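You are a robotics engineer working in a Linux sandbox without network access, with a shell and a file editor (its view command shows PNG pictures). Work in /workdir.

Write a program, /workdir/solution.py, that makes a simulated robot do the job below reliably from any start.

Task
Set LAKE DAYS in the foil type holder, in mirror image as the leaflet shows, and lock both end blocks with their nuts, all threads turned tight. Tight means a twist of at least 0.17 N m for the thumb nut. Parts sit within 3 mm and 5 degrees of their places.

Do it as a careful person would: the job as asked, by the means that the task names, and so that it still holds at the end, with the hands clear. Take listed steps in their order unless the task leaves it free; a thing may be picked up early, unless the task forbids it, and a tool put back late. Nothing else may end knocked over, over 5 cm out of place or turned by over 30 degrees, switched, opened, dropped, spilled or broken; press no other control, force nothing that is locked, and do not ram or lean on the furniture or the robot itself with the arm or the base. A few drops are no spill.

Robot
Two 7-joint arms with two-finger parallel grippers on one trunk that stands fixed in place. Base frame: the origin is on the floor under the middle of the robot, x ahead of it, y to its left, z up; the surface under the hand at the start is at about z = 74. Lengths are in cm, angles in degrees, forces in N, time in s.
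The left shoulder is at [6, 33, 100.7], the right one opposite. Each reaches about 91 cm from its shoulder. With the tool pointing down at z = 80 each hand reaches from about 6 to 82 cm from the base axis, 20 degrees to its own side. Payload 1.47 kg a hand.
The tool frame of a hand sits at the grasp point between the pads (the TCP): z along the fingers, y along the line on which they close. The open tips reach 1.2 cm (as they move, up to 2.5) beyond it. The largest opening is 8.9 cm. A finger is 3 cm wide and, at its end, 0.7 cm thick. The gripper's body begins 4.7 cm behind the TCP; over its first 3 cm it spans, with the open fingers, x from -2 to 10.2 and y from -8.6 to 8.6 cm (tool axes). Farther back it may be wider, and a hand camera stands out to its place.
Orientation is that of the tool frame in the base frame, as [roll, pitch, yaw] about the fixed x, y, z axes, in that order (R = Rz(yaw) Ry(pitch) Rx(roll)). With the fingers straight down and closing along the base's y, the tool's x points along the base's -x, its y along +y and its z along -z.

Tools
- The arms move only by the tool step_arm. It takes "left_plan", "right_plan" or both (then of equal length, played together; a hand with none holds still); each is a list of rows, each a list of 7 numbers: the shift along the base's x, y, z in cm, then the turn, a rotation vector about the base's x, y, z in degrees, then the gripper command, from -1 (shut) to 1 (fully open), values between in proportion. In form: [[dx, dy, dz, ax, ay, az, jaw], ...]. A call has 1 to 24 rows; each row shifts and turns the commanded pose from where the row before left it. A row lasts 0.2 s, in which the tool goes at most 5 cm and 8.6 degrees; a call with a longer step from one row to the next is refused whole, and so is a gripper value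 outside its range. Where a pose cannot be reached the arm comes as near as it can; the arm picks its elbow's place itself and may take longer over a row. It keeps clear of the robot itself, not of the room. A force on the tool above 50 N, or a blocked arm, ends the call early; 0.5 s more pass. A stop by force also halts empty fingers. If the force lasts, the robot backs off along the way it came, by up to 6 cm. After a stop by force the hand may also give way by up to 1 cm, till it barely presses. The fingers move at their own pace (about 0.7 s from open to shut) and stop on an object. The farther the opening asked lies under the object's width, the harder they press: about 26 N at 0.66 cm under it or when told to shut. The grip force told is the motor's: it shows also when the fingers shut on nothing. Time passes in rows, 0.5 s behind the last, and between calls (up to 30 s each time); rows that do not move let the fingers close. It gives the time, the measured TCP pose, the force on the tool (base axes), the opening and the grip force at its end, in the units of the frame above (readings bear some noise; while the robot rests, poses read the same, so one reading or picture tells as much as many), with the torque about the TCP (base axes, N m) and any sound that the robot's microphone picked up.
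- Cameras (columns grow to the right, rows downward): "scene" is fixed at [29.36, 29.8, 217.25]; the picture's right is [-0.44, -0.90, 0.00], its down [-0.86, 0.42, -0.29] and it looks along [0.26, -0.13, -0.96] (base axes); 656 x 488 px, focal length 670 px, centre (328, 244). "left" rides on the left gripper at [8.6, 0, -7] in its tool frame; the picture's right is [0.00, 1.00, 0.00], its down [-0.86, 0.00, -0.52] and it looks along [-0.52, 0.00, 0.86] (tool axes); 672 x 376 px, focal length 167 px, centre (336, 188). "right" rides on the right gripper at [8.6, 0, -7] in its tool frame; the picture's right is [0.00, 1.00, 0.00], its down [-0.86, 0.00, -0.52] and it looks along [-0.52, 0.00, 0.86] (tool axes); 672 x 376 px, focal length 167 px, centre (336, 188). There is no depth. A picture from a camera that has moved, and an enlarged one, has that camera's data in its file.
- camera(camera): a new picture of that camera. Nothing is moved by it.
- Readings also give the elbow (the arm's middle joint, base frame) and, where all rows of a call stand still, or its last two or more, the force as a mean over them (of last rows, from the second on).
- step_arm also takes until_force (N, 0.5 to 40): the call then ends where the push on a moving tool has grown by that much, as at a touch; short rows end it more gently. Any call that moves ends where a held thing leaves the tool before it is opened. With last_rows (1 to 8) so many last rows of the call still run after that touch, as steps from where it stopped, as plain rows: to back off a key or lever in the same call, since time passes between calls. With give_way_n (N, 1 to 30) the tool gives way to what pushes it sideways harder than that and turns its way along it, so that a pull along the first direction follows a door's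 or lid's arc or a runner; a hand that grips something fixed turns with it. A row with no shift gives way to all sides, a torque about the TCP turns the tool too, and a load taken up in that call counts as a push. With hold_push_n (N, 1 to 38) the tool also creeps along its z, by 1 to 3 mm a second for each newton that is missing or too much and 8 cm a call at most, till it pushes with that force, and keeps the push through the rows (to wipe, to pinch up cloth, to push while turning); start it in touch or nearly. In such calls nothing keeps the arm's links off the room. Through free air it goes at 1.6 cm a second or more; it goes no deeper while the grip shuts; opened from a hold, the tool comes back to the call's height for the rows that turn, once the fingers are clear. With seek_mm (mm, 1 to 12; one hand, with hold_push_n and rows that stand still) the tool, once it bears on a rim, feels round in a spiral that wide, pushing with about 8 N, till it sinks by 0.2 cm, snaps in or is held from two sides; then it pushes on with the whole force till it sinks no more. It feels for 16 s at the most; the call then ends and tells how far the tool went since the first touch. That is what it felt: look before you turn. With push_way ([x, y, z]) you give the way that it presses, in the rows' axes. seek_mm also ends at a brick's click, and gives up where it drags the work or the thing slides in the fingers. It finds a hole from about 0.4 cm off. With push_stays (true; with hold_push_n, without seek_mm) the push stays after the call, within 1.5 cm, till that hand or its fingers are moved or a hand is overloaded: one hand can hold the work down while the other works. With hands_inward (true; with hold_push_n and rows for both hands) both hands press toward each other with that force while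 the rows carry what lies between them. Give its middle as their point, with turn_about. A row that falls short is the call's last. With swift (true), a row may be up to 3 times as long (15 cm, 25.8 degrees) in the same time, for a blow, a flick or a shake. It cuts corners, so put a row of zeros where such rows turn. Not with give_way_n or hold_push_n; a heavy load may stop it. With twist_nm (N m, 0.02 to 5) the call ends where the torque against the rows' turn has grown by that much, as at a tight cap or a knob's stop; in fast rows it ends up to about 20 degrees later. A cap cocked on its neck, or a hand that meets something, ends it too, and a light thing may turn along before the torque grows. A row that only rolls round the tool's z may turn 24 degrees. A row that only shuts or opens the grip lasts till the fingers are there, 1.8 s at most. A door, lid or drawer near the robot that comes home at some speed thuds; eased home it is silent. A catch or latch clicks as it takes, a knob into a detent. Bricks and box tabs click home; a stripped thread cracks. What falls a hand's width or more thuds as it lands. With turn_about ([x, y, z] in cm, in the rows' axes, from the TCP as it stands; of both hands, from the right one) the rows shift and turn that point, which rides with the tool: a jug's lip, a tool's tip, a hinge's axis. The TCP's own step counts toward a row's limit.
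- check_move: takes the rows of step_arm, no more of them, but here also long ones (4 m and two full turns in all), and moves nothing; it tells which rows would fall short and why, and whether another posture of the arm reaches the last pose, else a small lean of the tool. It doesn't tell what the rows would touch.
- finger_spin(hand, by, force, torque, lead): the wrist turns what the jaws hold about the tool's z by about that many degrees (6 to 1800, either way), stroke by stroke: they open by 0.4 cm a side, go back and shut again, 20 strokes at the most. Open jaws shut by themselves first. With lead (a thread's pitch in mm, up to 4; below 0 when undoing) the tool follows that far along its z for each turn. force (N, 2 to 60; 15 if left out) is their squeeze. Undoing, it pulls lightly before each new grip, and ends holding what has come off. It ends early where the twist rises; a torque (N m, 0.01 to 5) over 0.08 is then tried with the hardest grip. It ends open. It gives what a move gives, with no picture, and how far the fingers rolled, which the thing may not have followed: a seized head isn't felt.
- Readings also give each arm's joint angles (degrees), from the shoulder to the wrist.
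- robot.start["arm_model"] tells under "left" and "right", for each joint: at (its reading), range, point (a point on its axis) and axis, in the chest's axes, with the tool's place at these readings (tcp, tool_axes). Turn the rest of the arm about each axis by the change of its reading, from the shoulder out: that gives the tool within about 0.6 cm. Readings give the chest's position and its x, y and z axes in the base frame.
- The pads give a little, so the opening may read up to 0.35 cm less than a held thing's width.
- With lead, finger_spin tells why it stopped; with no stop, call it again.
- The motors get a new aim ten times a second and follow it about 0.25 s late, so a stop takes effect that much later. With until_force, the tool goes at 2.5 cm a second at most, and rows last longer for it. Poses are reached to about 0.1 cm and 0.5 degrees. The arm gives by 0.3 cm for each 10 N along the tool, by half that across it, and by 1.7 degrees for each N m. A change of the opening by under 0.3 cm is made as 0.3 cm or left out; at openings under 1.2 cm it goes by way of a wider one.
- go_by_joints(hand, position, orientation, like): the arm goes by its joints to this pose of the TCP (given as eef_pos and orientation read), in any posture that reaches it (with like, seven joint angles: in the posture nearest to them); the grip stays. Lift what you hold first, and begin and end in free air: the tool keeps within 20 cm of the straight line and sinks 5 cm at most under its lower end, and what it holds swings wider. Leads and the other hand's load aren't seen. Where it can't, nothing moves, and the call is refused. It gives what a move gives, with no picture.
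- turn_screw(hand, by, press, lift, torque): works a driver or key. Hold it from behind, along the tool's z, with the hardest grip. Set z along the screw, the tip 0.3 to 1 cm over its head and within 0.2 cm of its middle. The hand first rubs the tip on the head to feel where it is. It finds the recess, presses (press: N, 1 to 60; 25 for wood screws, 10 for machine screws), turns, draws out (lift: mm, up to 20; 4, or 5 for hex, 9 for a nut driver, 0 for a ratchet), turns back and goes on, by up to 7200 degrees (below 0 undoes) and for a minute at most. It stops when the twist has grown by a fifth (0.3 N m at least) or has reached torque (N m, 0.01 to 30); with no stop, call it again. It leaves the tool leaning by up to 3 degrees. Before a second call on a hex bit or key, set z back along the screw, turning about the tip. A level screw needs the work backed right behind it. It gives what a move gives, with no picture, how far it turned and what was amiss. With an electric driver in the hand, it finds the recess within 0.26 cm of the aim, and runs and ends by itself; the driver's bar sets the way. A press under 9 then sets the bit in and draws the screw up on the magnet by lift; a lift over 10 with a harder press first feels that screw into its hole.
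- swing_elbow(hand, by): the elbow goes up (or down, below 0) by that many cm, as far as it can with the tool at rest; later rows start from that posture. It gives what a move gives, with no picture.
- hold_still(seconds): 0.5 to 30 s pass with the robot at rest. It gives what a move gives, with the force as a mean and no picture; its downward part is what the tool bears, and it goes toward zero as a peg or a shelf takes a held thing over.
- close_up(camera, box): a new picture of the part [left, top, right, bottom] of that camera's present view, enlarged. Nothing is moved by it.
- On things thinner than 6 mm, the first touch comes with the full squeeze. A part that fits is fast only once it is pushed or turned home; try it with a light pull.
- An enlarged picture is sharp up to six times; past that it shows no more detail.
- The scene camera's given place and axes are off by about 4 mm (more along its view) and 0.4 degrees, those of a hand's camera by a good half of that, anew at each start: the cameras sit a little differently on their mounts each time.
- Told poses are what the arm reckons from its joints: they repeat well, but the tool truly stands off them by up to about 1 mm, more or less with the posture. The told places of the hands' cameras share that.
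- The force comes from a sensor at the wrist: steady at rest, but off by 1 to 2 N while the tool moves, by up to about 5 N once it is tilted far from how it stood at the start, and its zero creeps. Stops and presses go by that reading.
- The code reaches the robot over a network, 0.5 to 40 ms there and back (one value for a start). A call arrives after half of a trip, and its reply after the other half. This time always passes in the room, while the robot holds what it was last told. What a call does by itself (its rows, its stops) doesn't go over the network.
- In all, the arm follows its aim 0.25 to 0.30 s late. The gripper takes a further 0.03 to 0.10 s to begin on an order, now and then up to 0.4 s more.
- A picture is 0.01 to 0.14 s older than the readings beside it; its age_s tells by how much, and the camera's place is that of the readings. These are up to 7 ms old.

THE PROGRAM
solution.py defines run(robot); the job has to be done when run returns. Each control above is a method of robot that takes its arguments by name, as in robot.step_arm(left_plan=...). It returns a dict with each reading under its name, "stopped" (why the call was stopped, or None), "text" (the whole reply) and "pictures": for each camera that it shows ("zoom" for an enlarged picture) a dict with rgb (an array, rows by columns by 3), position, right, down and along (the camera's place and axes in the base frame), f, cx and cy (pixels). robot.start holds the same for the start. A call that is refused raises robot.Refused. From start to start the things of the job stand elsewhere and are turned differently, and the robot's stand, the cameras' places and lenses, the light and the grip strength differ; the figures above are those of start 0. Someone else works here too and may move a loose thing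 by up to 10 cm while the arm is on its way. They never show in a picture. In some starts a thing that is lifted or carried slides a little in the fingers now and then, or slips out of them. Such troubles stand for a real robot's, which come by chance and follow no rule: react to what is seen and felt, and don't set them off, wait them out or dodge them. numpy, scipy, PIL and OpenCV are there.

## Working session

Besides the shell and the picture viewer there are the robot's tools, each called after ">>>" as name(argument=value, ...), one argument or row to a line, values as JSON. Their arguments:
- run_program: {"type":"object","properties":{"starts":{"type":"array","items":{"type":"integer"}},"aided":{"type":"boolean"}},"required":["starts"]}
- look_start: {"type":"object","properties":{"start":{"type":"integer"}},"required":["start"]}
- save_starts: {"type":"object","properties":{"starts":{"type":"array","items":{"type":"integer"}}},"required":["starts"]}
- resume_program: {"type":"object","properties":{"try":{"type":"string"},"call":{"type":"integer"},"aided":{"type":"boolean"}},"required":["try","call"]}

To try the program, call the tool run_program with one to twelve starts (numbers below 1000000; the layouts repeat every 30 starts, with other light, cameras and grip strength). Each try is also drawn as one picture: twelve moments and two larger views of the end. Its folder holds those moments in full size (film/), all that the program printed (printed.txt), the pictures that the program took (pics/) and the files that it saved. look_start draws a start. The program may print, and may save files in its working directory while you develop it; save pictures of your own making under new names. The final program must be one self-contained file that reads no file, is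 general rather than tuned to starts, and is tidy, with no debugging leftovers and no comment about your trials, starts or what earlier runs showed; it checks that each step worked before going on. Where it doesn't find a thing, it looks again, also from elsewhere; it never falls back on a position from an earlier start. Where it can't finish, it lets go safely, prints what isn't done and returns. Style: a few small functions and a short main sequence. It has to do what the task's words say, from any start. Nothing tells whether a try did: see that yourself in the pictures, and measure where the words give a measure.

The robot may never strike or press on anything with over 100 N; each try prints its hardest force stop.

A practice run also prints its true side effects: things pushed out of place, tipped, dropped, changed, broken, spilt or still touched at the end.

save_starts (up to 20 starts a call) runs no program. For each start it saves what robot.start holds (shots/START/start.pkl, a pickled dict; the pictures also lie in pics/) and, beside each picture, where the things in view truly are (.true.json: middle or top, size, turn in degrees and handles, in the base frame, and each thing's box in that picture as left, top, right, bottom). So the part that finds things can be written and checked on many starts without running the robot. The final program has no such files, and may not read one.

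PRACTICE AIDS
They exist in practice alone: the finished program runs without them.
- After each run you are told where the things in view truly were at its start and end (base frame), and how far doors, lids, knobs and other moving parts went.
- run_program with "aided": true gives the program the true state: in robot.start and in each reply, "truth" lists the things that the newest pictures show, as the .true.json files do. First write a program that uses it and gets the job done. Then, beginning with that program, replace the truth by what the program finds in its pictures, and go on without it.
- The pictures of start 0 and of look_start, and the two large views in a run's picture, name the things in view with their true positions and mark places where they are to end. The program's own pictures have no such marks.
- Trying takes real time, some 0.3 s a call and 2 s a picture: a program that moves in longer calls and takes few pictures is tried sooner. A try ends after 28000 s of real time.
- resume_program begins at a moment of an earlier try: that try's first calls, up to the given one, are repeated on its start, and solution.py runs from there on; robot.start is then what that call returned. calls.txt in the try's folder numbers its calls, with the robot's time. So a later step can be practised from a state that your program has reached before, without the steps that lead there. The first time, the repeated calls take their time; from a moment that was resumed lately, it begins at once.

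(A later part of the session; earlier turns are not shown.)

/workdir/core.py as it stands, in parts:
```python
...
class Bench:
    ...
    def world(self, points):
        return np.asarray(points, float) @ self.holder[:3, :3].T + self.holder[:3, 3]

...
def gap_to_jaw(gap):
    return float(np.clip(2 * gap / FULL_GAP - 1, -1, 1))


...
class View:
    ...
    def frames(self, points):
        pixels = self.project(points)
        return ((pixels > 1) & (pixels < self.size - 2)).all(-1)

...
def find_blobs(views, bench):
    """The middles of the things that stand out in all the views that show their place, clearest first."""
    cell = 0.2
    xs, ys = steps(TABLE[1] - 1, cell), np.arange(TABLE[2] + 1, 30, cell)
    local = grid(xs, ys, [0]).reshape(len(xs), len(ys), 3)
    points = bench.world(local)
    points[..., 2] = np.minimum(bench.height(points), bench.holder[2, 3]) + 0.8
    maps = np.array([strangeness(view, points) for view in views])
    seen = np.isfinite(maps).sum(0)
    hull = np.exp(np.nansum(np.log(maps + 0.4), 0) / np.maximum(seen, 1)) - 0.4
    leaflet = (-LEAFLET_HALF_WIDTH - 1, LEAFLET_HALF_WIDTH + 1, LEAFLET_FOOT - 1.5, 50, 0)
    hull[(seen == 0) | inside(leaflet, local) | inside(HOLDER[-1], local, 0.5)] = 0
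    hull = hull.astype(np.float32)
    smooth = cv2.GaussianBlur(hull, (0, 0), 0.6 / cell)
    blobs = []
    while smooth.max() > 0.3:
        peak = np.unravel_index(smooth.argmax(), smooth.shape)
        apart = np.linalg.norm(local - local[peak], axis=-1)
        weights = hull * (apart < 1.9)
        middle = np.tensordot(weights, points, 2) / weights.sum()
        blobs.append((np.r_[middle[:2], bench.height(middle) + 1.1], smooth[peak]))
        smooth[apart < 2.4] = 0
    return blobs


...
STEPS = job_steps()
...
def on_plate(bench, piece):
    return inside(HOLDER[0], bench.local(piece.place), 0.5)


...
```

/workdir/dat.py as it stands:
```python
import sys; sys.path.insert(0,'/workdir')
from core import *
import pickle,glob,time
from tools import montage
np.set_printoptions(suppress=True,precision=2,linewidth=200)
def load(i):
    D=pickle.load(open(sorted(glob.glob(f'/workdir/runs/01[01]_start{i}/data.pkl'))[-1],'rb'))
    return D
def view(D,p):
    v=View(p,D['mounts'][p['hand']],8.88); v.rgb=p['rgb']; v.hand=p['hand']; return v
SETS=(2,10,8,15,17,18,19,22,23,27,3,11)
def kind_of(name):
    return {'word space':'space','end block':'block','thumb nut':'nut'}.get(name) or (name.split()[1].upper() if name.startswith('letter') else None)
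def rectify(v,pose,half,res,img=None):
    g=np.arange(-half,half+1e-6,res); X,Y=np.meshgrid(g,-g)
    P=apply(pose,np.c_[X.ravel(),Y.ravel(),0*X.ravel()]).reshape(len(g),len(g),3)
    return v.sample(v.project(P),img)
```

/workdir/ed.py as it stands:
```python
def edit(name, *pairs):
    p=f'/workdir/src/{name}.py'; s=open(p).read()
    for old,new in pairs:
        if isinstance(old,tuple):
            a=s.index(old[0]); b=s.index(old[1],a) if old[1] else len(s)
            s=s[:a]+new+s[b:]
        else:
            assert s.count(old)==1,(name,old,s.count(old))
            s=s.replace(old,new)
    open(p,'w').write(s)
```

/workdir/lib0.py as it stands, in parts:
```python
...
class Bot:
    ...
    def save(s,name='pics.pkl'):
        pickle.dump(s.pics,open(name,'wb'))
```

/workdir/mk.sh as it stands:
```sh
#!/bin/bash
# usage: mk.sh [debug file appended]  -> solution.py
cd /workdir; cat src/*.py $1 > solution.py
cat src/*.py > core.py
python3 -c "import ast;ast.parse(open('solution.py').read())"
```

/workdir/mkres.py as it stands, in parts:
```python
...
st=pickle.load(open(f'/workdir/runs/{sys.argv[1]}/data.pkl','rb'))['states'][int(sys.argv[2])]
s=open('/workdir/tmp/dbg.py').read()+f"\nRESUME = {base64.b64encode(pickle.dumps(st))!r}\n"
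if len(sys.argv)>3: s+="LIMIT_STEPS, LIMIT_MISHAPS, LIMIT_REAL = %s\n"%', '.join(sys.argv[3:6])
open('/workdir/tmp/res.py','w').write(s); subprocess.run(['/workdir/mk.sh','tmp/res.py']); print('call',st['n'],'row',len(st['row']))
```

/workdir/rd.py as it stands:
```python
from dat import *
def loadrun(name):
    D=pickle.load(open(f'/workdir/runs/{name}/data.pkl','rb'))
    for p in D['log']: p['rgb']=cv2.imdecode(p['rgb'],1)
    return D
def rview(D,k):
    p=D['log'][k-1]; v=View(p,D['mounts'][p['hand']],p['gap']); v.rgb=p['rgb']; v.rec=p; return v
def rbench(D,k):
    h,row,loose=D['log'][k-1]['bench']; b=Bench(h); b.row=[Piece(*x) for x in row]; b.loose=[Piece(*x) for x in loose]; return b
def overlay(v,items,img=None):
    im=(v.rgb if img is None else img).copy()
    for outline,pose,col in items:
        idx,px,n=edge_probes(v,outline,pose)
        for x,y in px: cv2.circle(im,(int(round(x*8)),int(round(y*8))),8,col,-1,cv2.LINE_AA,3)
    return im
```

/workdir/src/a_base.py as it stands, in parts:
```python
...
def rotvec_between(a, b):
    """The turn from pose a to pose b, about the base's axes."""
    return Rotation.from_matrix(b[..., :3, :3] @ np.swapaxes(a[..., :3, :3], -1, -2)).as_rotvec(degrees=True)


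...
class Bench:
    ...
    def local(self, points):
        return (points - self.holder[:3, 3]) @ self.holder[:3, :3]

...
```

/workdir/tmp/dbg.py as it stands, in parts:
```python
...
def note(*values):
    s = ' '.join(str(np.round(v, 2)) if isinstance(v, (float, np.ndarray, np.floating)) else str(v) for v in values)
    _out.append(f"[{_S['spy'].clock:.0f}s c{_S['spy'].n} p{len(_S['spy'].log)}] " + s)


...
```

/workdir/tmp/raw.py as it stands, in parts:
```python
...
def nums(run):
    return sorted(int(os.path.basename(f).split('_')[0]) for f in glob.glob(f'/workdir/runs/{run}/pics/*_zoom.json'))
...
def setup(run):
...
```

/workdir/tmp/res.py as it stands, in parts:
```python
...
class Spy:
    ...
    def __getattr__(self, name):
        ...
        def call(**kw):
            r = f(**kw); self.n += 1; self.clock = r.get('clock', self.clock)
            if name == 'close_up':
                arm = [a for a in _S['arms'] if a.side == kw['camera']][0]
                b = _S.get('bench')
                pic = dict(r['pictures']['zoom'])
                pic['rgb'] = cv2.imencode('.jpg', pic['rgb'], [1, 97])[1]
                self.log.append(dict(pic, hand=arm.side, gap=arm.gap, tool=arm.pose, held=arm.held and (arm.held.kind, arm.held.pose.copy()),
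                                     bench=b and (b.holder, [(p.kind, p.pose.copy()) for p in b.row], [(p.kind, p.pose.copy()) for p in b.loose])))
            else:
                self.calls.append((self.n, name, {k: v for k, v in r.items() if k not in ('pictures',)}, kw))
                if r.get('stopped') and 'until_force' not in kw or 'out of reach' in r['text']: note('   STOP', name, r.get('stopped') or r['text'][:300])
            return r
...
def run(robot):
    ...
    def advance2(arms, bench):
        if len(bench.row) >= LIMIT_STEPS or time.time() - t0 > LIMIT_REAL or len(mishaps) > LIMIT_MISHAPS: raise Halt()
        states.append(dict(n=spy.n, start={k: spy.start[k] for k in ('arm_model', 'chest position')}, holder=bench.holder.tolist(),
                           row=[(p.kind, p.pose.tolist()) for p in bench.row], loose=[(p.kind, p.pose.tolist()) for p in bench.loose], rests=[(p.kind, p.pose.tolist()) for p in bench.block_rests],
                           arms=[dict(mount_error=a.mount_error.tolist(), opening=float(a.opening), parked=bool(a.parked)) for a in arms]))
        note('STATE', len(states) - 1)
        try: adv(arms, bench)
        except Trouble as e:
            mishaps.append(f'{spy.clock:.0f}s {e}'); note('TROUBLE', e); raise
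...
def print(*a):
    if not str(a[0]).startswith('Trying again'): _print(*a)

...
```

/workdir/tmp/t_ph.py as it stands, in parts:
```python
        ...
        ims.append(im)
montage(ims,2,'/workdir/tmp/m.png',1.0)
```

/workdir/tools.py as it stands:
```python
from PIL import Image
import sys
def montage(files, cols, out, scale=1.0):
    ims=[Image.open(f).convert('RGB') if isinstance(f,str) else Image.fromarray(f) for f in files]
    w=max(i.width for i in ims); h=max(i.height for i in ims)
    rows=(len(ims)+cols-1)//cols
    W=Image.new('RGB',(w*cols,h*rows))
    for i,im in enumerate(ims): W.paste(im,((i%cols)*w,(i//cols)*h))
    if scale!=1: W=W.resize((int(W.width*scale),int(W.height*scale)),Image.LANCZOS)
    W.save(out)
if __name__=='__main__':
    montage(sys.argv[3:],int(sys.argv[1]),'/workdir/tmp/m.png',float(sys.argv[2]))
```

```bash
cd /workdir && cat >> tmp/raw.py <<'EOF'
def callof(run,n):
    k=nums(run).index(n)
    cs=[c for c in open(f'/workdir/runs/{run}/calls.txt').read().splitlines() if 'close_up' in c]
    return int(cs[k].split()[0])
def make_resume(run,start,call,nrow,loose,extra):
    import base64,subprocess
    ml,mr,h=setup(run); s0=pickle.load(open(f'/workdir/shots/{start}/start.pkl','rb'))
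    st=dict(n=call,start={k:s0[k] for k in ('arm_model','chest position')},holder=h.tolist(),row=[(k,(h@g).tolist()) for k,g in STEPS[:nrow]],loose=loose,rests=[],
            arms=[dict(mount_error=m.tolist(),opening=8.88,parked=False) for m in (ml,mr)])
    s=open('/workdir/tmp/dbg.py').read()+f"\nRESUME = {base64.b64encode(pickle.dumps(st))!r}\n"+extra
    open('/workdir/tmp/res.py','w').write(s); subprocess.run(['/workdir/mk.sh','tmp/res.py'])
EOF
cat > tmp/x.py <<'EOF'
from raw import *
run='025_start74'
c=callof(run,120); print(c)
make_resume(run,74,c,1,[],'''
LIMIT_STEPS, LIMIT_MISHAPS, LIMIT_REAL = 2, 6, 1500
_choose = choose
def choose(bench, kind):
    _choose(bench, kind)
    return max([p for p in bench.loose if p.kind == kind], key=lambda p: (on_plate(bench, p), bench.local(p.place)[1]))
''')
EOF
python3 tmp/x.py
```

```text
99
```

>>> resume_program(
  try="025_start74",
  call=99,
)

```text
start 74: the program ran to its end; ended at 628 s after 134 calls; force stops 0; side effects: none; picture: runs/027_start74/film.png
truly, at the start (base frame, cm): letter l type middle [70.2, 20.8, 76.4], turned 10.0 degrees; letter a type middle [57.7, -19.7, 76.8], turned 150.0 degrees; letter k type middle [59.1, 49.4, 75.0], turned 102.0 degrees; letter e type middle [52.7, -12.4, 76.4], turned 86.0 degrees; word space middle [45.9, 0.7, 75.0], turned 47.0 degrees; letter d type middle [62.1, 33.1, 76.8], turned 89.0 degrees; letter a type middle [72.6, 31.9, 76.4], turned -161.0 degrees; letter y type middle [69.2, -15.3, 76.4], turned 124.0 degrees; letter s type middle [60.3, -30.7, 76.8], turned -89.0 degrees; end block middle [72.5, -28.4, 76.5], turned -90.0 degrees; end block middle [72.5, 37.6, 76.5], turned -90.0 degrees; thumb nut middle [78.1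, 7.4, 75.8], turned -152.0 degrees; thumb nut middle [68.0, 32.2, 75.8], turned -70.0 degrees; letter r type middle [55.8, -29.8, 76.8], turned -90.0 degrees; type holder middle [65.1, 3.5, 77.0], turned -90.0 degrees
truly, at the end (base frame, cm): letter l type middle [70.2, 20.8, 76.4], turned 10.0 degrees; letter a type middle [57.7, -19.7, 76.8], turned 150.0 degrees; letter k type middle [59.1, 49.4, 75.0], turned 102.0 degrees; letter e type middle [52.7, -12.4, 76.4], turned 86.0 degrees; word space middle [45.9, 0.7, 75.0], turned 47.0 degrees; letter d type middle [62.1, 33.1, 76.8], turned 89.0 degrees; letter a type middle [72.6, 31.9, 76.4], turned -161.0 degrees; letter y type middle [69.2, -15.3, 76.4], turned 124.0 degrees; letter s type middle [60.3, -30.7, 76.8], turned -89.0 degrees; end block middle [60.0, -7.9, 77.3], turned -90.0 degrees; end block middle [72.5, 37.6, 76.5], turned -90.0 degrees; thumb nut middle [42.2, -12.0, 74.6], turned 52.0 degrees; thumb nut middle [60.0, -8.9, 78.4], turned -134.0 degrees; letter n type middle [55.8, 31.0, 76.8], turned -90.0 degrees; letter r type middle [55.8, -29.8, 76.8], turned -90.0 degrees; letter f type middle [62.2, 25.2, 76.8], turned -90.0 degrees
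truly, parts that move: pick-up locker 13 door turns from 0 (shut) to 100 (open) degrees: 0 at the start, 0 to 0 on the way, 0 at the end
1 mishaps
set 2 sim 628 real 728 pics 55
```

```bash
cd /workdir && cat runs/027_start74/log.txt
```

```text
[0s c99 p0] HOLDER [59.98  3.55 76.8 ] -90.15
[0s c99 p0] STOCK  {'block': 1, 'nut': 2, 'L': 1, 'A': 2, 'K': 1, 'E': 1, 'space': 1, 'D': 1, 'Y': 1, 'S': 1}
[0s c99 p0] STATE 0
[0s c99 p0] TROUBLE a thumb nut is not to be seen
[181s c108 p3] row [-0.01 -0.02 -0.03] block:-0.04(0.67)
[241s c146 p26]   inspect [-45.58  -0.87  -1.7 ] 3 K 0.7 0.88 [-1.  0.  0.]
[253s c150 p28]   inspect [-34.47  12.44  -0.5 ] 2 block 0.73 0.0 [0. 0. 1.]
[262s c154 p30]   inspect [-28.73   7.88  -0.5 ] 2 nut 0.79 0.0 [ 0. -0.  1.]
[270s c158 p32]   inspect [  2.87 -14.09  -1.7 ] 2 space 0.81 0.0 [ 0. -0.  1.]
[298s c167 p36]   inspect [33.54 12.51 -0.5 ] 4 unknown 0.43 0.0 [-0.8   0.   -0.61]
[337s c175 p40]   inspect [30.22 12.9  -0.5 ] 4 unknown 0.35 0.0 [-0.    0.81 -0.59]
[368s c180 p42]   inspect [ 0.08 20.65 -0.5 ] 2 nut 0.79 0.0 [-0. -0.  1.]
[368s c180 p42] STATE 1
[368s c180 p42] MOVE nut left False [ 0.07 20.97 -0.95] 30.0 30.0 367.6
[379s c182 p43]   again nut [0.04 0.   0.  ] 0.02 0.79 0.0
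[382s c183 p43]   grasp [-0.01 -0.06 -0.09] [-0.3 -1.2  0.6] False
[384s c184 p43]   grip 2.4 2.39 [-0.1 -1.2  0.4]
[395s c188 p43]   lower [ 0.06 -0.   -0.1 ] [ 0.3  2.  -0.7] 2.39 True
[411s c196 p45]   inspect [ 15.6  -17.94  -2.15] 2 nut 0.79 0.0 [-0.  0.  1.]
[411s c196 p45] STATE 2
[411s c196 p45] MOVE nut left True [-28.72   7.92  -0.95] 0.0 0.0 404.1
[422s c199 p46]   again nut [0.   0.02 0.  ] 0.02 0.77 0.0
[425s c200 p46]   grasp [-0.03 -0.03  0.02] [ 0.5 -0.2  0.3] False
[427s c201 p46]   grip 2.4 2.29 [ 0.2 -0.2  0.2]
[432s c204 p47]   hold nut [ 0.   -0.04  0.01] -0.66 far 0.01 aside 0.04 0.8 0.0 2.29
[432s c205 p48]   holder [-0.06  0.1 ] -0.11 0.69
[436s c208 p48]   lower [ 0.   -0.09 -0.01] [ 0.1 -0.5  0.2] 2.29 True
[439s c210 p48] STATE 3
[451s c215 p50]   nut [12.53  0.    2.28] 0.71
[454s c216 p50]   lower [ 0.   -0.1   0.03] [-0.1 -0.1  0.1] 3.15 False
[494s c217 p50]   spin None [-0.03 -0.01 -0.15] [-0.3  0.4  0.1] 3.53 720.0
[495s c218 p50]   lower [-0.02 -0.    0.04] [-0.3  0.3  0.2] 3.19 False
[542s c219 p50]   spin None [ 0.14  0.02 -0.34] [-0.3  0.5  0. ] 3.53 720.0
[544s c220 p50]   lower [-0.02  0.04  0.07] [-0.4  0.4  0.1] 3.19 False
[590s c221 p50]   spin None [ 0.04 -0.   -0.56] [-0.1  0.3  0. ] 3.53 720.0
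[592s c222 p50]   lower [-0.06 -0.01 -0.01] [-0.3  0.3  0.1] 3.19 False
[611s c223 p50]    STOP finger_spin the twist at the wrist rose to the torque asked for
[611s c223 p50]   spin the twist at the wrist rose to the torque asked for [-0.11 -0.04 -0.58] [-0.3  0.3  0.1] 3.53 1.0
[620s c228 p52]   nut [12.53  0.02  1.7 ] 0.67
[623s c232 p55] row [ 0.11 -0.02  0.01] block:-0.03(0.73) nut:-0.01(0.76)
```

```bash
cd /workdir && cat > tmp/x.py <<'EOF'
import sys; sys.path.insert(0,'/workdir')
from rd import *
import core, inspect as I
D=loadrun('027_start74')
views=[rview(D,k) for k in range(4,24)]
bench=rbench(D,24)
src=I.getsource(core.find_blobs)
for m in (1.5,0.5,0.0,-0.5):
    exec(src.replace('LEAFLET_FOOT - 1.5',f'LEAFLET_FOOT - {m}'),core.__dict__)
    print(m,[(bench.local(c)[:2].round(1).tolist(),round(float(s),2)) for c,s in core.find_blobs(views,bench) if bench.local(c)[1]>17])
ims=[v.rgb for v in views if v.frames(bench.world([(0,22,-1)]))[0]]
print(len(ims))
from PIL import Image
ims=ims[:4]+[ims[0]*0]*(4-len(ims[:4]))
Image.fromarray(np.vstack([np.hstack(ims[:2]),np.hstack(ims[2:])])).save('tmp/m.png')
EOF
python3 tmp/x.py
```

```text
1.5 [([0.1, 20.6], 0.72)]
0.5 [([0.1, 21.1], 0.9)]
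0.0 [([0.1, 21.1], 0.9)]
-0.5 [([0.1, 21.1], 0.9)]
2
```

View /workdir/tmp/m.png

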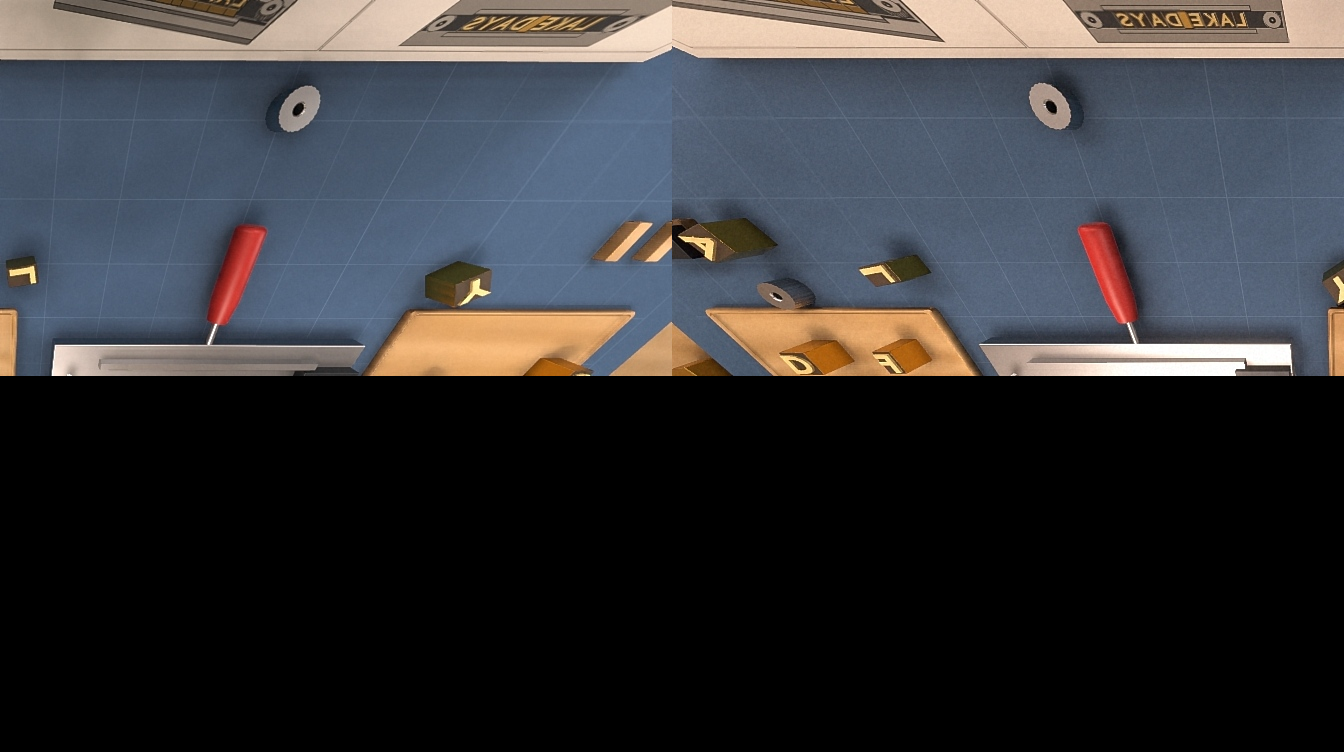

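```bash
cd /workdir && python3 - <<'EOF'
from ed import edit
edit('e_blobs', ("LEAFLET_FOOT - 1.5, 50, 0)", "LEAFLET_FOOT, 50, 0)"))
EOF
cat tmp/dbg.py > tmp/drop.py && cat >> tmp/drop.py <<'EOF'

LIMIT_STEPS, LIMIT_MISHAPS, LIMIT_REAL = 13, 19, 7000
DROP_P, MAX_DROPS = 0.45, 7
_rng, _drops, _carry = np.random.default_rng(), [], carry


def carry(arm, bench, goal, opening=None):
    if arm.held and len(_drops) < MAX_DROPS and _drops.count(arm.held.kind) < 2 and _rng.random() < DROP_P:
        _drops.append(arm.held.kind)
        play = arm.play
        def cut(poses, **o):
            k = int(_rng.integers(0, max(len(poses) - 2, 1)))
            first = max(k - 5, 0)
            if first: play(poses[:first])
            way = np.array([arm.aim] + list(poses[first:k + 2]))
            jaws = [gap_to_jaw(arm.opening if first + n < k else arm.opening + 2.0) for n in range(len(way) - 1)]
            rows = np.c_[np.diff(way[:, :3, 3], axis=0), rotvec_between(way[:-1], way[1:]), jaws]
            arm.reading = arm.robot.step_arm(**{arm.side + '_plan': rows.tolist()})
            arm.aim = arm.pose
            arm.opening = arm.opening + 2.0
            note('DROP', arm.held.kind, bench.local(poses[k][:3, 3]), k, len(poses))
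            return 'dropped'
        arm.play = cut
        try:
            return _carry(arm, bench, goal, opening)
        finally:
            del arm.play
    return _carry(arm, bench, goal, opening)
EOF
./mk.sh tmp/drop.py && cp -r src tmp/src_028
```

```text
(no output)
```

>>> run_program(
  starts=[74,78,61,64,67,70,53,57],
)

```text
start 74: the program ran to its end; ended at 1934 s after 895 calls; force stops 0; side effects: none; picture: runs/028_start74/film.png
truly, at the start (base frame, cm): letter l type middle [70.2, 20.8, 76.4], turned 10.0 degrees; letter a type middle [57.7, -19.7, 76.8], turned 150.0 degrees; letter k type middle [59.1, 49.4, 75.0], turned 102.0 degrees; letter e type middle [52.7, -12.4, 76.4], turned 86.0 degrees; word space middle [45.9, 0.7, 75.0], turned 47.0 degrees; letter d type middle [62.1, 33.1, 76.8], turned 89.0 degrees; letter a type middle [72.6, 31.9, 76.4], turned -161.0 degrees; letter y type middle [69.2, -15.3, 76.4], turned 124.0 degrees; letter s type middle [60.3, -30.7, 76.8], turned -89.0 degrees; end block middle [72.5, -28.4, 76.5], turned -90.0 degrees; end block middle [72.5, 37.6, 76.5], turned -90.0 degrees; thumb nut middle [78.1, 7.4, 75.8], turned -152.0 degrees; thumb nut middle [68.0, 32.2, 75.8], turned -70.0 degrees; letter r type middle [55.8, -29.8, 76.8], turned -90.0 degrees; type holder middle [65.1, 3.5, 77.0], turned -90.0 degrees
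truly, at the end (base frame, cm): letter l type middle [60.0, -4.5, 78.0], turned -90.0 degrees; letter a type middle [60.0, -2.6, 78.0], turned -90.0 degrees; letter k type middle [60.0, -0.4, 78.0], turned -90.0 degrees; letter e type middle [60.0, 1.6, 78.0], turned -90.0 degrees; word space middle [60.0, 3.1, 77.8], turned -90.0 degrees; letter d type middle [60.0, 4.7, 78.0], turned -90.0 degrees; letter a type middle [60.0, 6.9, 78.0], turned -90.0 degrees; letter y type middle [60.0, 9.2, 78.0], turned -90.0 degrees; letter s type middle [60.0, 11.4, 78.0], turned -90.0 degrees; end block middle [59.9, -7.8, 77.3], turned -90.0 degrees; end block middle [60.0, 14.9, 77.3], turned 90.0 degrees; thumb nut middle [60.0, -8.9, 78.4], turned 121.0 degrees; thumb nut middle [60.0, 16.0, 78.4], turned -88.0 degrees; letter n type middle [55.8, 31.0, 76.8], turned -90.0 degrees; letter r type middle [55.8, -29.8, 76.8], turned -90.0 degrees; letter f type middle [62.2, 25.2, 76.8], turned -90.0 degrees
8 mishaps
set 13 sim 1934 real 3725 pics 399

start 78: the program ran to its end; ended at 2315 s after 1184 calls; force stops 0; side effects: none; picture: runs/028_start78/film.png
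truly, at the start (base frame, cm): letter l type middle [66.5, 43.8, 76.4], turned 37.0 degrees; letter a type middle [72.0, -14.2, 76.4], turned 97.0 degrees; letter k type middle [47.1, 29.7, 75.2], turned 27.0 degrees; letter e type middle [46.4, -29.7, 75.2], turned 110.0 degrees; word space middle [49.8, -9.1, 76.2], turned 77.0 degrees; letter d type middle [75.2, 29.4, 76.4], turned -61.0 degrees; letter a type middle [46.3, 34.8, 75.1], turned 91.0 degrees; letter y type middle [60.6, -31.8, 76.8], turned -120.0 degrees; letter s type middle [49.4, -0.5, 76.4], turned 121.0 degrees; end block middle [72.5, -28.4, 76.5], turned -90.0 degrees; end block middle [72.5, 37.6, 76.5], turned -90.0 degrees; thumb nut middle [67.7, -24.6, 75.8], turned 149.0 degrees; thumb nut middle [59.5, 47.5, 75.2], turned 166.0 degrees; letter n type middle [55.8, 31.0, 76.8], turned -90.0 degrees; letter f type middle [62.2, 25.2, 76.8], turned -90.0 degrees; type holder middle [65.1, 3.5, 77.0], turned -90.0 degrees
truly, at the end (base frame, cm): letter l type middle [60.0, -4.6, 78.0], turned -90.0 degrees; letter a type middle [60.0, -2.7, 78.0], turned -90.0 degrees; letter k type middle [60.0, -0.4, 78.0], turned -90.0 degrees; letter e type middle [60.0, 1.5, 78.0], turned -90.0 degrees; word space middle [60.0, 3.0, 77.8], turned -90.0 degrees; letter d type middle [60.0, 4.7, 78.0], turned -90.0 degrees; letter a type middle [60.0, 7.0, 78.0], turned -90.0 degrees; letter y type middle [60.0, 9.3, 78.0], turned -90.0 degrees; letter s type middle [60.0, 11.4, 78.0], turned -90.0 degrees; end block middle [60.0, -7.9, 77.3], turned -90.0 degrees; end block middle [60.0, 14.8, 77.3], turned 90.0 degrees; thumb nut middle [60.0, -8.9, 78.4], turned 111.0 degrees; thumb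 nut middle [60.0, 16.0, 78.4], turned -48.0 degrees; letter n type middle [55.8, 31.0, 76.8], turned -90.0 degrees; letter r type middle [55.8, -29.8, 76.8], turned -90.0 degrees; letter f type middle [62.2, 25.2, 76.8], turned -90.0 degrees
14 mishaps
set 13 sim 2315 real 4234 pics 549

start 61: the program ran to its end; ended at 1841 s after 809 calls; force stops 0; side effects: none; picture: runs/028_start61/film.png
truly, at the start (base frame, cm): letter l type middle [70.4, 43.4, 76.4], turned -110.0 degrees; letter a type middle [52.2, -9.6, 75.2], turned -38.0 degrees; letter k type middle [75.9, 30.0, 76.4], turned 135.0 degrees; letter e type middle [55.0, -22.2, 76.4], turned 60.0 degrees; word space middle [80.7, -33.4, 76.2], turned -65.0 degrees; letter d type middle [82.6, 38.0, 76.4], turned -66.0 degrees; letter a type middle [55.0, 43.1, 76.4], turned 170.0 degrees; letter y type middle [51.5, -0.4, 75.2], turned 156.0 degrees; letter s type middle [65.2, -37.6, 76.4], turned 1.0 degrees; end block middle [77.5, -28.4, 76.5], turned -90.0 degrees; end block middle [77.5, 37.6, 76.5], turned -90.0 degrees; thumb nut middle [58.4, 5.2, 75.8], turned -10.0 degrees; thumb nut middle [59.9, 44.0, 75.8], turned -112.0 degrees; letter n type middle [60.8, 31.0, 76.8], turned -90.0 degrees; letter f type middle [67.2, 25.2, 76.8], turned -90.0 degrees; letter r type middle [60.8, -29.8, 76.8], turned -90.0 degrees
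truly, at the end (base frame, cm): letter l type middle [65.0, -4.6, 78.0], turned -90.0 degrees; letter a type middle [65.0, -2.6, 78.0], turned -90.0 degrees; letter k type middle [65.0, -0.4, 78.0], turned -90.0 degrees; letter e type middle [65.0, 1.5, 78.0], turned -90.0 degrees; word space middle [65.0, 3.0, 77.8], turned 90.0 degrees; letter d type middle [65.0, 4.7, 78.0], turned -90.0 degrees; letter a type middle [65.0, 6.9, 78.0], turned -90.0 degrees; letter y type middle [64.9, 9.2, 78.0], turned -90.0 degrees; letter s type middle [65.0, 11.4, 78.0], turned -90.0 degrees; end block middle [65.0, -7.9, 77.3], turned -90.0 degrees; end block middle [65.0, 14.8, 77.3], turned 90.0 degrees; thumb nut middle [65.0, -8.9, 78.4], turned -7.0 degrees; thumb nut middle [65.0, 16.0, 78.4], turned -136.0 degrees; letter n type middle [60.8, 31.0, 76.8], turned -90.0 degrees; letter r type middle [60.8, -29.8, 76.8], turned -90.0 degrees
7 mishaps
set 13 sim 1840 real 3615 pics 358

start 64: the program ran to its end; ended at 3623 s after 1270 calls; force stops 0; side effects: none; picture: runs/028_start64/film.png
truly, at the start (base frame, cm): letter l type middle [68.1, 27.3, 76.4], turned -105.0 degrees; letter a type middle [46.9, -19.0, 75.2], turned -32.0 degrees; letter k type middle [76.0, 40.0, 76.4], turned 5.0 degrees; letter e type middle [53.5, -17.4, 76.4], turned 68.0 degrees; word space middle [54.5, -24.8, 76.6], turned -9.0 degrees; letter d type middle [77.1, 34.5, 76.4], turned 31.0 degrees; letter a type middle [63.9, 26.4, 76.8], turned 32.0 degrees; letter y type middle [46.8, -26.9, 75.2], turned -87.0 degrees; letter s type middle [75.5, -40.3, 76.4], turned -167.0 degrees; end block middle [72.5, -33.4, 76.5], turned -90.0 degrees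; end block middle [72.5, 32.6, 76.5], turned -90.0 degrees; thumb nut middle [66.6, -43.7, 75.8], turned -124.0 degrees; thumb nut middle [77.0, 18.0, 75.8], turned -16.0 degrees; type holder middle [65.2, -1.5, 77.0], turned -90.0 degrees; letter r type middle [55.8, -34.8, 76.8], turned -90.0 degrees; blue job board middle [75.5, -1.5, 75.0], turned -90.0 degrees
truly, at the end (base frame, cm): letter l type middle [60.0, -9.6, 78.0], turned -90.0 degrees; letter a type middle [60.0, -7.7, 78.0], turned -90.0 degrees; letter k type middle [60.0, -5.4, 78.0], turned -90.0 degrees; letter e type middle [60.0, -3.5, 78.0], turned -90.0 degrees; word space middle [60.0, -2.0, 77.8], turned 90.0 degrees; letter d type middle [60.0, -0.3, 78.0], turned -89.0 degrees; letter a type middle [60.0, 1.9, 78.0], turned -90.0 degrees; letter y type middle [60.0, 4.2, 78.0], turned -90.0 degrees; letter s type middle [60.0, 6.3, 78.0], turned -90.0 degrees; end block middle [60.0, -12.9, 77.3], turned -90.0 degrees; end block middle [61.0, 10.0, 78.1], turned 53.0 degrees; thumb nut middle [60.0, -13.9, 78.4], turned -123.0 degrees; thumb nut middle [77.0, 18.0, 75.8], turned -16.0 degrees; letter r type middle [55.8, -34.8, 76.8], turned -90.0 degrees; letter n type middle [55.8, 26.0, 76.8], turned -90.0 degrees
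15 mishaps
set 11 sim 3622 real 7283 pics 609

start 67: the program ran to its end; ended at 1498 s after 949 calls; force stops 0; side effects: none; picture: runs/028_start67/film.png
truly, at the start (base frame, cm): letter l type middle [56.9, 33.7, 74.8], turned -118.0 degrees; letter a type middle [46.5, -17.5, 75.2], turned 85.0 degrees; letter k type middle [61.4, 15.9, 76.8], turned -50.0 degrees; letter e type middle [69.9, -37.7, 76.4], turned 11.0 degrees; word space middle [49.7, -38.3, 76.2], turned 164.0 degrees; letter d type middle [69.5, 6.0, 76.4], turned -98.0 degrees; letter a type middle [75.9, 9.8, 76.4], turned 120.0 degrees; letter y type middle [60.0, -36.6, 76.8], turned -169.0 degrees; letter s type middle [76.8, -31.7, 76.4], turned -60.0 degrees; end block middle [72.5, -43.4, 76.5], turned -90.0 degrees; end block middle [72.5, 22.6, 76.5], turned -90.0 degrees; thumb nut middle [40.6, -21.8, 74.6], turned -114.0 degrees; thumb nut middle [67.3, 30.1, 75.8], turned -5.0 degrees; letter r type middle [55.8, -44.8, 76.8], turned -90.0 degrees; letter n type middle [55.8, 16.0, 76.8], turned -90.0 degrees; type holder middle [65.2, -11.5, 77.0], turned -90.0 degrees
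truly, at the end (base frame, cm): letter l type middle [56.9, 33.7, 74.8], turned -118.0 degrees; letter a type middle [46.5, -17.5, 75.2], turned 85.0 degrees; letter k type middle [61.4, 15.9, 76.8], turned -50.0 degrees; letter e type middle [69.9, -37.7, 76.4], turned 11.0 degrees; word space middle [49.7, -38.3, 76.2], turned 164.0 degrees; letter d type middle [69.5, 6.0, 76.4], turned -98.0 degrees; letter a type middle [75.9, 9.8, 76.4], turned 120.0 degrees; letter y type middle [60.0, -36.6, 76.8], turned -169.0 degrees; letter s type middle [76.8, -31.7, 76.4], turned -60.0 degrees; end block middle [64.7, -32.7, 76.8], turned -91.0 degrees; end block middle [72.5, 22.6, 76.5], turned -90.0 degrees; thumb nut middle [40.6, -21.8, 74.6], turned -114.0 degrees; thumb nut middle [67.3, 30.1, 75.8], turned -5.0 degrees; letter r type middle [55.8, -44.8, 76.8], turned -90.0 degrees
20 mishaps
set 0 sim 1498 real 2705 pics 544

start 70: the program ran to its end; ended at 1272 s after 626 calls; force stops 0; side effects: none; picture: runs/028_start70/film.png
truly, at the start (base frame, cm): letter l type middle [52.9, 10.5, 76.4], turned 173.0 degrees; letter a type middle [46.6, -13.0, 75.1], turned 169.0 degrees; letter k type middle [68.8, 41.0, 76.4], turned 97.0 degrees; letter e type middle [66.4, -44.1, 76.4], turned -158.0 degrees; word space middle [53.4, -14.1, 76.2], turned -29.0 degrees; letter d type middle [71.8, 22.0, 76.4], turned 115.0 degrees; letter a type middle [56.2, 39.7, 76.4], turned -48.0 degrees; letter y type middle [50.2, -18.2, 76.4], turned -98.0 degrees; letter s type middle [60.5, -41.4, 76.4], turned 76.0 degrees; end block middle [72.5, -33.4, 76.5], turned -90.0 degrees; end block middle [72.5, 32.6, 76.5], turned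 -90.0 degrees; thumb nut middle [50.4, -2.4, 75.8], turned 66.0 degrees; thumb nut middle [47.2, 14.5, 75.1], turned -90.0 degrees; letter r type middle [55.8, -34.8, 76.8], turned -90.0 degrees; type holder middle [65.2, -1.5, 77.0], turned -90.0 degrees; letter n type middle [55.8, 26.0, 76.8], turned -90.0 degrees
truly, at the end (base frame, cm): letter l type middle [60.0, -9.6, 78.0], turned -90.0 degrees; letter a type middle [60.0, -7.7, 78.0], turned -90.0 degrees; letter k type middle [60.0, -5.4, 78.0], turned -90.0 degrees; letter e type middle [60.0, -3.5, 78.0], turned -90.0 degrees; word space middle [60.0, -2.0, 77.8], turned -90.0 degrees; letter d type middle [60.0, -0.3, 78.0], turned -90.0 degrees; letter a type middle [60.0, 1.9, 78.0], turned -90.0 degrees; letter y type middle [60.0, 4.2, 78.0], turned -90.0 degrees; letter s type middle [60.0, 6.3, 78.0], turned -90.0 degrees; end block middle [60.0, -12.9, 77.3], turned -90.0 degrees; end block middle [60.0, 9.8, 77.3], turned 90.0 degrees; thumb nut middle [60.0, -13.9, 78.4], turned 1.0 degrees; thumb nut middle [60.0, 11.0, 78.4], turned 146.0 degrees; letter r type middle [55.8, -34.8, 76.8], turned -90.0 degrees; letter n type middle [55.8, 26.0, 76.8], turned -90.0 degrees
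5 mishaps
set 13 sim 1272 real 2365 pics 271

start 53: the program ran to its end; ended at 2859 s after 1190 calls; force stops 0; side effects: none; picture: runs/028_start53/film.png
truly, at the start (base frame, cm): letter l type middle [73.5, 20.3, 76.4], turned 130.0 degrees; letter a type middle [71.5, -23.4, 76.4], turned 116.0 degrees; letter k type middle [62.2, 40.5, 76.4], turned -76.0 degrees; letter e type middle [55.0, -22.9, 76.8], turned -81.0 degrees; word space middle [58.9, -26.7, 76.6], turned -118.0 degrees; letter d type middle [56.7, 18.3, 76.8], turned 144.0 degrees; letter a type middle [49.9, 19.9, 76.7], turned -68.0 degrees; letter y type middle [77.1, -21.7, 76.4], turned -16.0 degrees; letter s type middle [50.3, -10.1, 76.4], turned -72.0 degrees; end block middle [72.5, -33.4, 76.5], turned -90.0 degrees; end block middle [72.5, 32.6, 76.5], turned -90.0 degrees; thumb nut middle [77.2, 9.5, 75.8], turned 173.0 degrees; thumb nut middle [77.1, 14.9, 75.8], turned 96.0 degrees; letter r type middle [55.8, -34.8, 76.8], turned -90.0 degrees; letter n type middle [55.8, 26.0, 76.8], turned -90.0 degrees; letter f type middle [62.2, 20.2, 76.8], turned -90.0 degrees
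truly, at the end (base frame, cm): letter l type middle [60.0, -9.6, 78.0], turned -90.0 degrees; letter a type middle [60.0, -7.6, 78.0], turned -90.0 degrees; letter k type middle [60.0, -5.5, 78.0], turned -90.0 degrees; letter e type middle [60.0, -3.6, 78.0], turned -90.0 degrees; word space middle [60.0, -2.1, 77.8], turned -90.0 degrees; letter d type middle [60.0, -0.3, 78.0], turned -90.0 degrees; letter a type middle [60.0, 1.9, 78.0], turned -90.0 degrees; letter y type middle [60.0, 4.2, 78.0], turned -90.0 degrees; letter s type middle [60.0, 6.4, 78.0], turned -90.0 degrees; end block middle [60.0, -12.9, 77.3], turned -90.0 degrees; end block middle [60.0, 9.8, 77.3], turned 90.0 degrees; thumb nut middle [60.0, 11.0, 78.4], turned -85.0 degrees; thumb nut middle [60.0, -13.9, 78.4], turned 9.0 degrees; letter r type middle [55.8, -34.8, 76.8], turned -90.0 degrees; letter n type middle [55.8, 26.0, 76.8], turned -90.0 degrees
10 mishaps
set 13 sim 2859 real 5397 pics 517

start 57: the program ran to its end; ended at 1897 s after 907 calls; force stops 0; side effects: none; picture: runs/028_start57/film.png
truly, at the start (base frame, cm): letter l type middle [54.1, 38.2, 76.4], turned 102.0 degrees; letter a type middle [61.2, -25.6, 76.8], turned -71.0 degrees; letter k type middle [73.1, 29.2, 76.4], turned -107.0 degrees; letter e type middle [76.5, -38.0, 76.4], turned 102.0 degrees; word space middle [51.0, -22.7, 75.0], turned -86.0 degrees; letter d type middle [52.3, 4.3, 75.7], turned 131.0 degrees; letter a type middle [51.9, 30.4, 75.2], turned -113.0 degrees; letter y type middle [57.8, -9.4, 76.4], turned 52.0 degrees; letter s type middle [73.8, -30.9, 76.1], turned 154.0 degrees; end block middle [77.5, -28.4, 76.5], turned -90.0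 degrees; end block middle [77.5, 37.6, 76.5], turned -90.0 degrees; thumb nut middle [72.7, -13.9, 75.8], turned 6.0 degrees; thumb nut middle [54.2, 10.3, 75.8], turned 106.0 degrees; letter n type middle [60.8, 31.0, 76.8], turned -90.0 degrees; letter f type middle [67.2, 25.2, 76.8], turned -90.0 degrees; type holder middle [70.1, 3.5, 77.0], turned -90.0 degrees
truly, at the end (base frame, cm): letter l type middle [65.0, -4.5, 78.0], turned -90.0 degrees; letter a type middle [65.0, -2.6, 78.0], turned -90.0 degrees; letter k type middle [65.0, -0.4, 78.0], turned -90.0 degrees; letter e type middle [65.0, 1.5, 78.0], turned -90.0 degrees; word space middle [65.0, 3.0, 77.8], turned -90.0 degrees; letter d type middle [65.0, 4.8, 78.0], turned -90.0 degrees; letter a type middle [65.0, 7.0, 78.0], turned -90.0 degrees; letter y type middle [64.9, 9.3, 78.0], turned -90.0 degrees; letter s type middle [65.0, 11.4, 78.0], turned -90.0 degrees; end block middle [65.0, -7.8, 77.3], turned -90.0 degrees; end block middle [65.0, 14.9, 77.3], turned 90.0 degrees; thumb nut middle [65.0, -8.9, 78.4], turned -27.0 degrees; thumb nut middle [65.0, 16.0, 78.4], turned 105.0 degrees; letter n type middle [60.8, 31.0, 76.8], turned -90.0 degrees; letter r type middle [60.8, -29.8, 76.8], turned -90.0 degrees
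9 mishaps
set 13 sim 1897 real 3440 pics 407
```

```bash
cd /workdir; for s in 74 78 61 64 67 70 53 57; do echo "== $s"; grep -E "DROP|TROUBLE" runs/028_start$s/log.txt | grep -v "stopped on its way" | cut -c1-130; done
```

```text
== 74
[185s c96 p44] DROP nut [6.94 5.99 6.78] 6 13
[249s c143 p70] DROP nut [10.16  2.59  6.64] 2 7
[843s c317 p143] DROP K [ -5.46 -19.78   7.03] 17 24
[934s c382 p175] DROP E [ 3.47 -2.82  7.11] 15 28
[1118s c461 p212] DROP E [  0.84 -17.38   7.62] 9 18
[1293s c569 p258] TROUBLE the word space is out of its place in the holder
[1376s c633 p290] DROP D [-24.27   1.64   7.25] 4 28
[1528s c741 p338] DROP S [10.04  0.14  7.21] 6 15
== 78
[222s c106 p49] DROP nut [15.33  2.08  6.68] 4 9
[293s c154 p75] DROP nut [15.84  1.49  6.85] 1 6
[636s c281 p127] DROP K [-0.79 -1.7   7.37] 14 20
[882s c420 p194] DROP E [ 32.99 -13.4    6.71] 0 12
[955s c468 p220] DROP E [ 32.82 -13.35   6.8 ] 0 9
[1064s c529 p249] TROUBLE the type E is not in the fingers as it should be
[1229s c616 p289] TROUBLE the type E is out of its place in the holder
[1313s c680 p321] DROP space [-1.39 -0.    7.14] 4 8
[1471s c780 p366] TROUBLE the type A is not where it was
[1583s c845 p395] DROP A [ -0.93 -20.43   7.96] 5 17
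[1973s c1061 p497] TROUBLE the type S is not in the fingers as it should be
== 61
[166s c80 p37] DROP block [ -5.45 -20.64   6.19] 12 17
[268s c147 p69] DROP nut [ 5.35 -3.33  6.64] 2 8
[856s c414 p169] DROP Y [ 10.55 -19.     7.95] 7 17
[972s c473 p199] DROP Y [  1.06 -23.41   7.39] 9 25
[1215s c578 p247] DROP block [-24.33   5.04   6.36] 3 19
[1390s c640 p282] TROUBLE an end block is not where it was
[1584s c732 p323] DROP nut [-28.53  -2.97   6.59] 3 11
== 64
[481s c193 p77] DROP E [16.95 -6.91  7.2 ] 0 26
[541s c238 p101] DROP E [ 5.8  -2.25  7.19] 15 26
[815s c398 p165] DROP Y [ 18.13 -15.58   7.23] 3 19
[1042s c478 p200] DROP Y [-3.64 -3.28  7.21] 13 20
[1295s c576 p243] DROP S [-5.51  1.24  7.24] 12 17
[1566s c685 p292] DROP block [-11.78   0.     5.98] 26 29
[1676s c736 p320] TROUBLE no grasp is free for an end block
[2047s c810 p360] TROUBLE no grasp is free for an end block
[2193s c863 p388] TROUBLE no grasp is free for an end block
[2446s c925 p422] TROUBLE no grasp is free for an end block
[2557s c974 p449] TROUBLE no grasp is free for an end block
[2780s c1035 p482] TROUBLE no grasp is free for an end block
[2924s c1086 p510] TROUBLE no grasp is free for an end block
[3148s c1146 p543] TROUBLE no grasp is free for an end block
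[3366s c1208 p576] TROUBLE no grasp is free for an end block
== 67
[193s c93 p44] DROP block [18.68  4.12  6.42] 4 10
[252s c136 p69] TROUBLE no grasp is free for an end block
[314s c178 p94] TROUBLE no grasp is free for an end block
[380s c221 p119] TROUBLE no grasp is free for an end block
[443s c263 p144] TROUBLE no grasp is free for an end block
[507s c306 p169] TROUBLE no grasp is free for an end block
[572s c349 p194] TROUBLE no grasp is free for an end block
[636s c392 p219] TROUBLE no grasp is free for an end block
[700s c434 p244] TROUBLE no grasp is free for an end block
[764s c477 p269] TROUBLE no grasp is free for an end block
[829s c520 p294] TROUBLE no grasp is free for an end block
[895s c563 p319] TROUBLE no grasp is free for an end block
[960s c605 p344] TROUBLE no grasp is free for an end block
[1027s c648 p369] TROUBLE no grasp is free for an end block
[1094s c691 p394] TROUBLE no grasp is free for an end block
[1162s c734 p419] TROUBLE no grasp is free for an end block
[1228s c776 p444] TROUBLE no grasp is free for an end block
[1294s c819 p469] TROUBLE no grasp is free for an end block
[1359s c862 p494] TROUBLE no grasp is free for an end block
[1426s c905 p519] TROUBLE no grasp is free for an end block
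== 70
[235s c140 p69] TROUBLE a thumb nut is not where it was
[547s c247 p113] DROP A [ -4.14 -19.19   7.74] 10 19
[775s c404 p179] DROP A [-33.63  -3.47   7.2 ] 2 13
[973s c534 p233] DROP nut [-12.01 -15.54   7.34] 5 21
== 53
[151s c76 p35] DROP block [15.27  2.1   6.42] 5 10
[218s c124 p61] DROP block [11.76  0.    6.02] 3 6
[362s c195 p95] DROP nut [12.38 -0.02  6.79] 11 15
[772s c333 p157] TROUBLE a thumb nut does not go down into its place
[1208s c475 p221] TROUBLE a thumb nut does not go down into its place
[1794s c665 p295] TROUBLE the type K is out of its place in the holder
[1860s c711 p319] DROP K [ 2.7  -0.    6.81] 2 5
[1947s c763 p346] DROP K [  9.75 -16.59   7.14] 12 17
[2154s c871 p388] DROP E [ 4.55 -1.01  7.19] 4 9
[2407s c989 p436] DROP space [23.91 -0.43  7.16] 0 11
== 57
[451s c150 p59] DROP L [-32.36 -10.3    7.24] 1 30
[527s c198 p86] TROUBLE the fingers did not shut squarely on the type L
[610s c249 p113] DROP L [ 13.96 -22.11   4.55] 28 31
[820s c395 p177] TROUBLE the type D is not where it was
[899s c445 p203] DROP D [ -4.48 -16.87   6.75] 2 11
[1012s c503 p233] DROP D [  6.03 -20.36   7.57] 11 23
[1176s c592 p270] DROP A [-27.68 -12.73   7.6 ] 0 11
[1306s c679 p310] DROP S [31.21  6.55  6.9 ] 1 18
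[1436s c746 p344] DROP S [ -8.29 -22.93   4.78] 14 17
```

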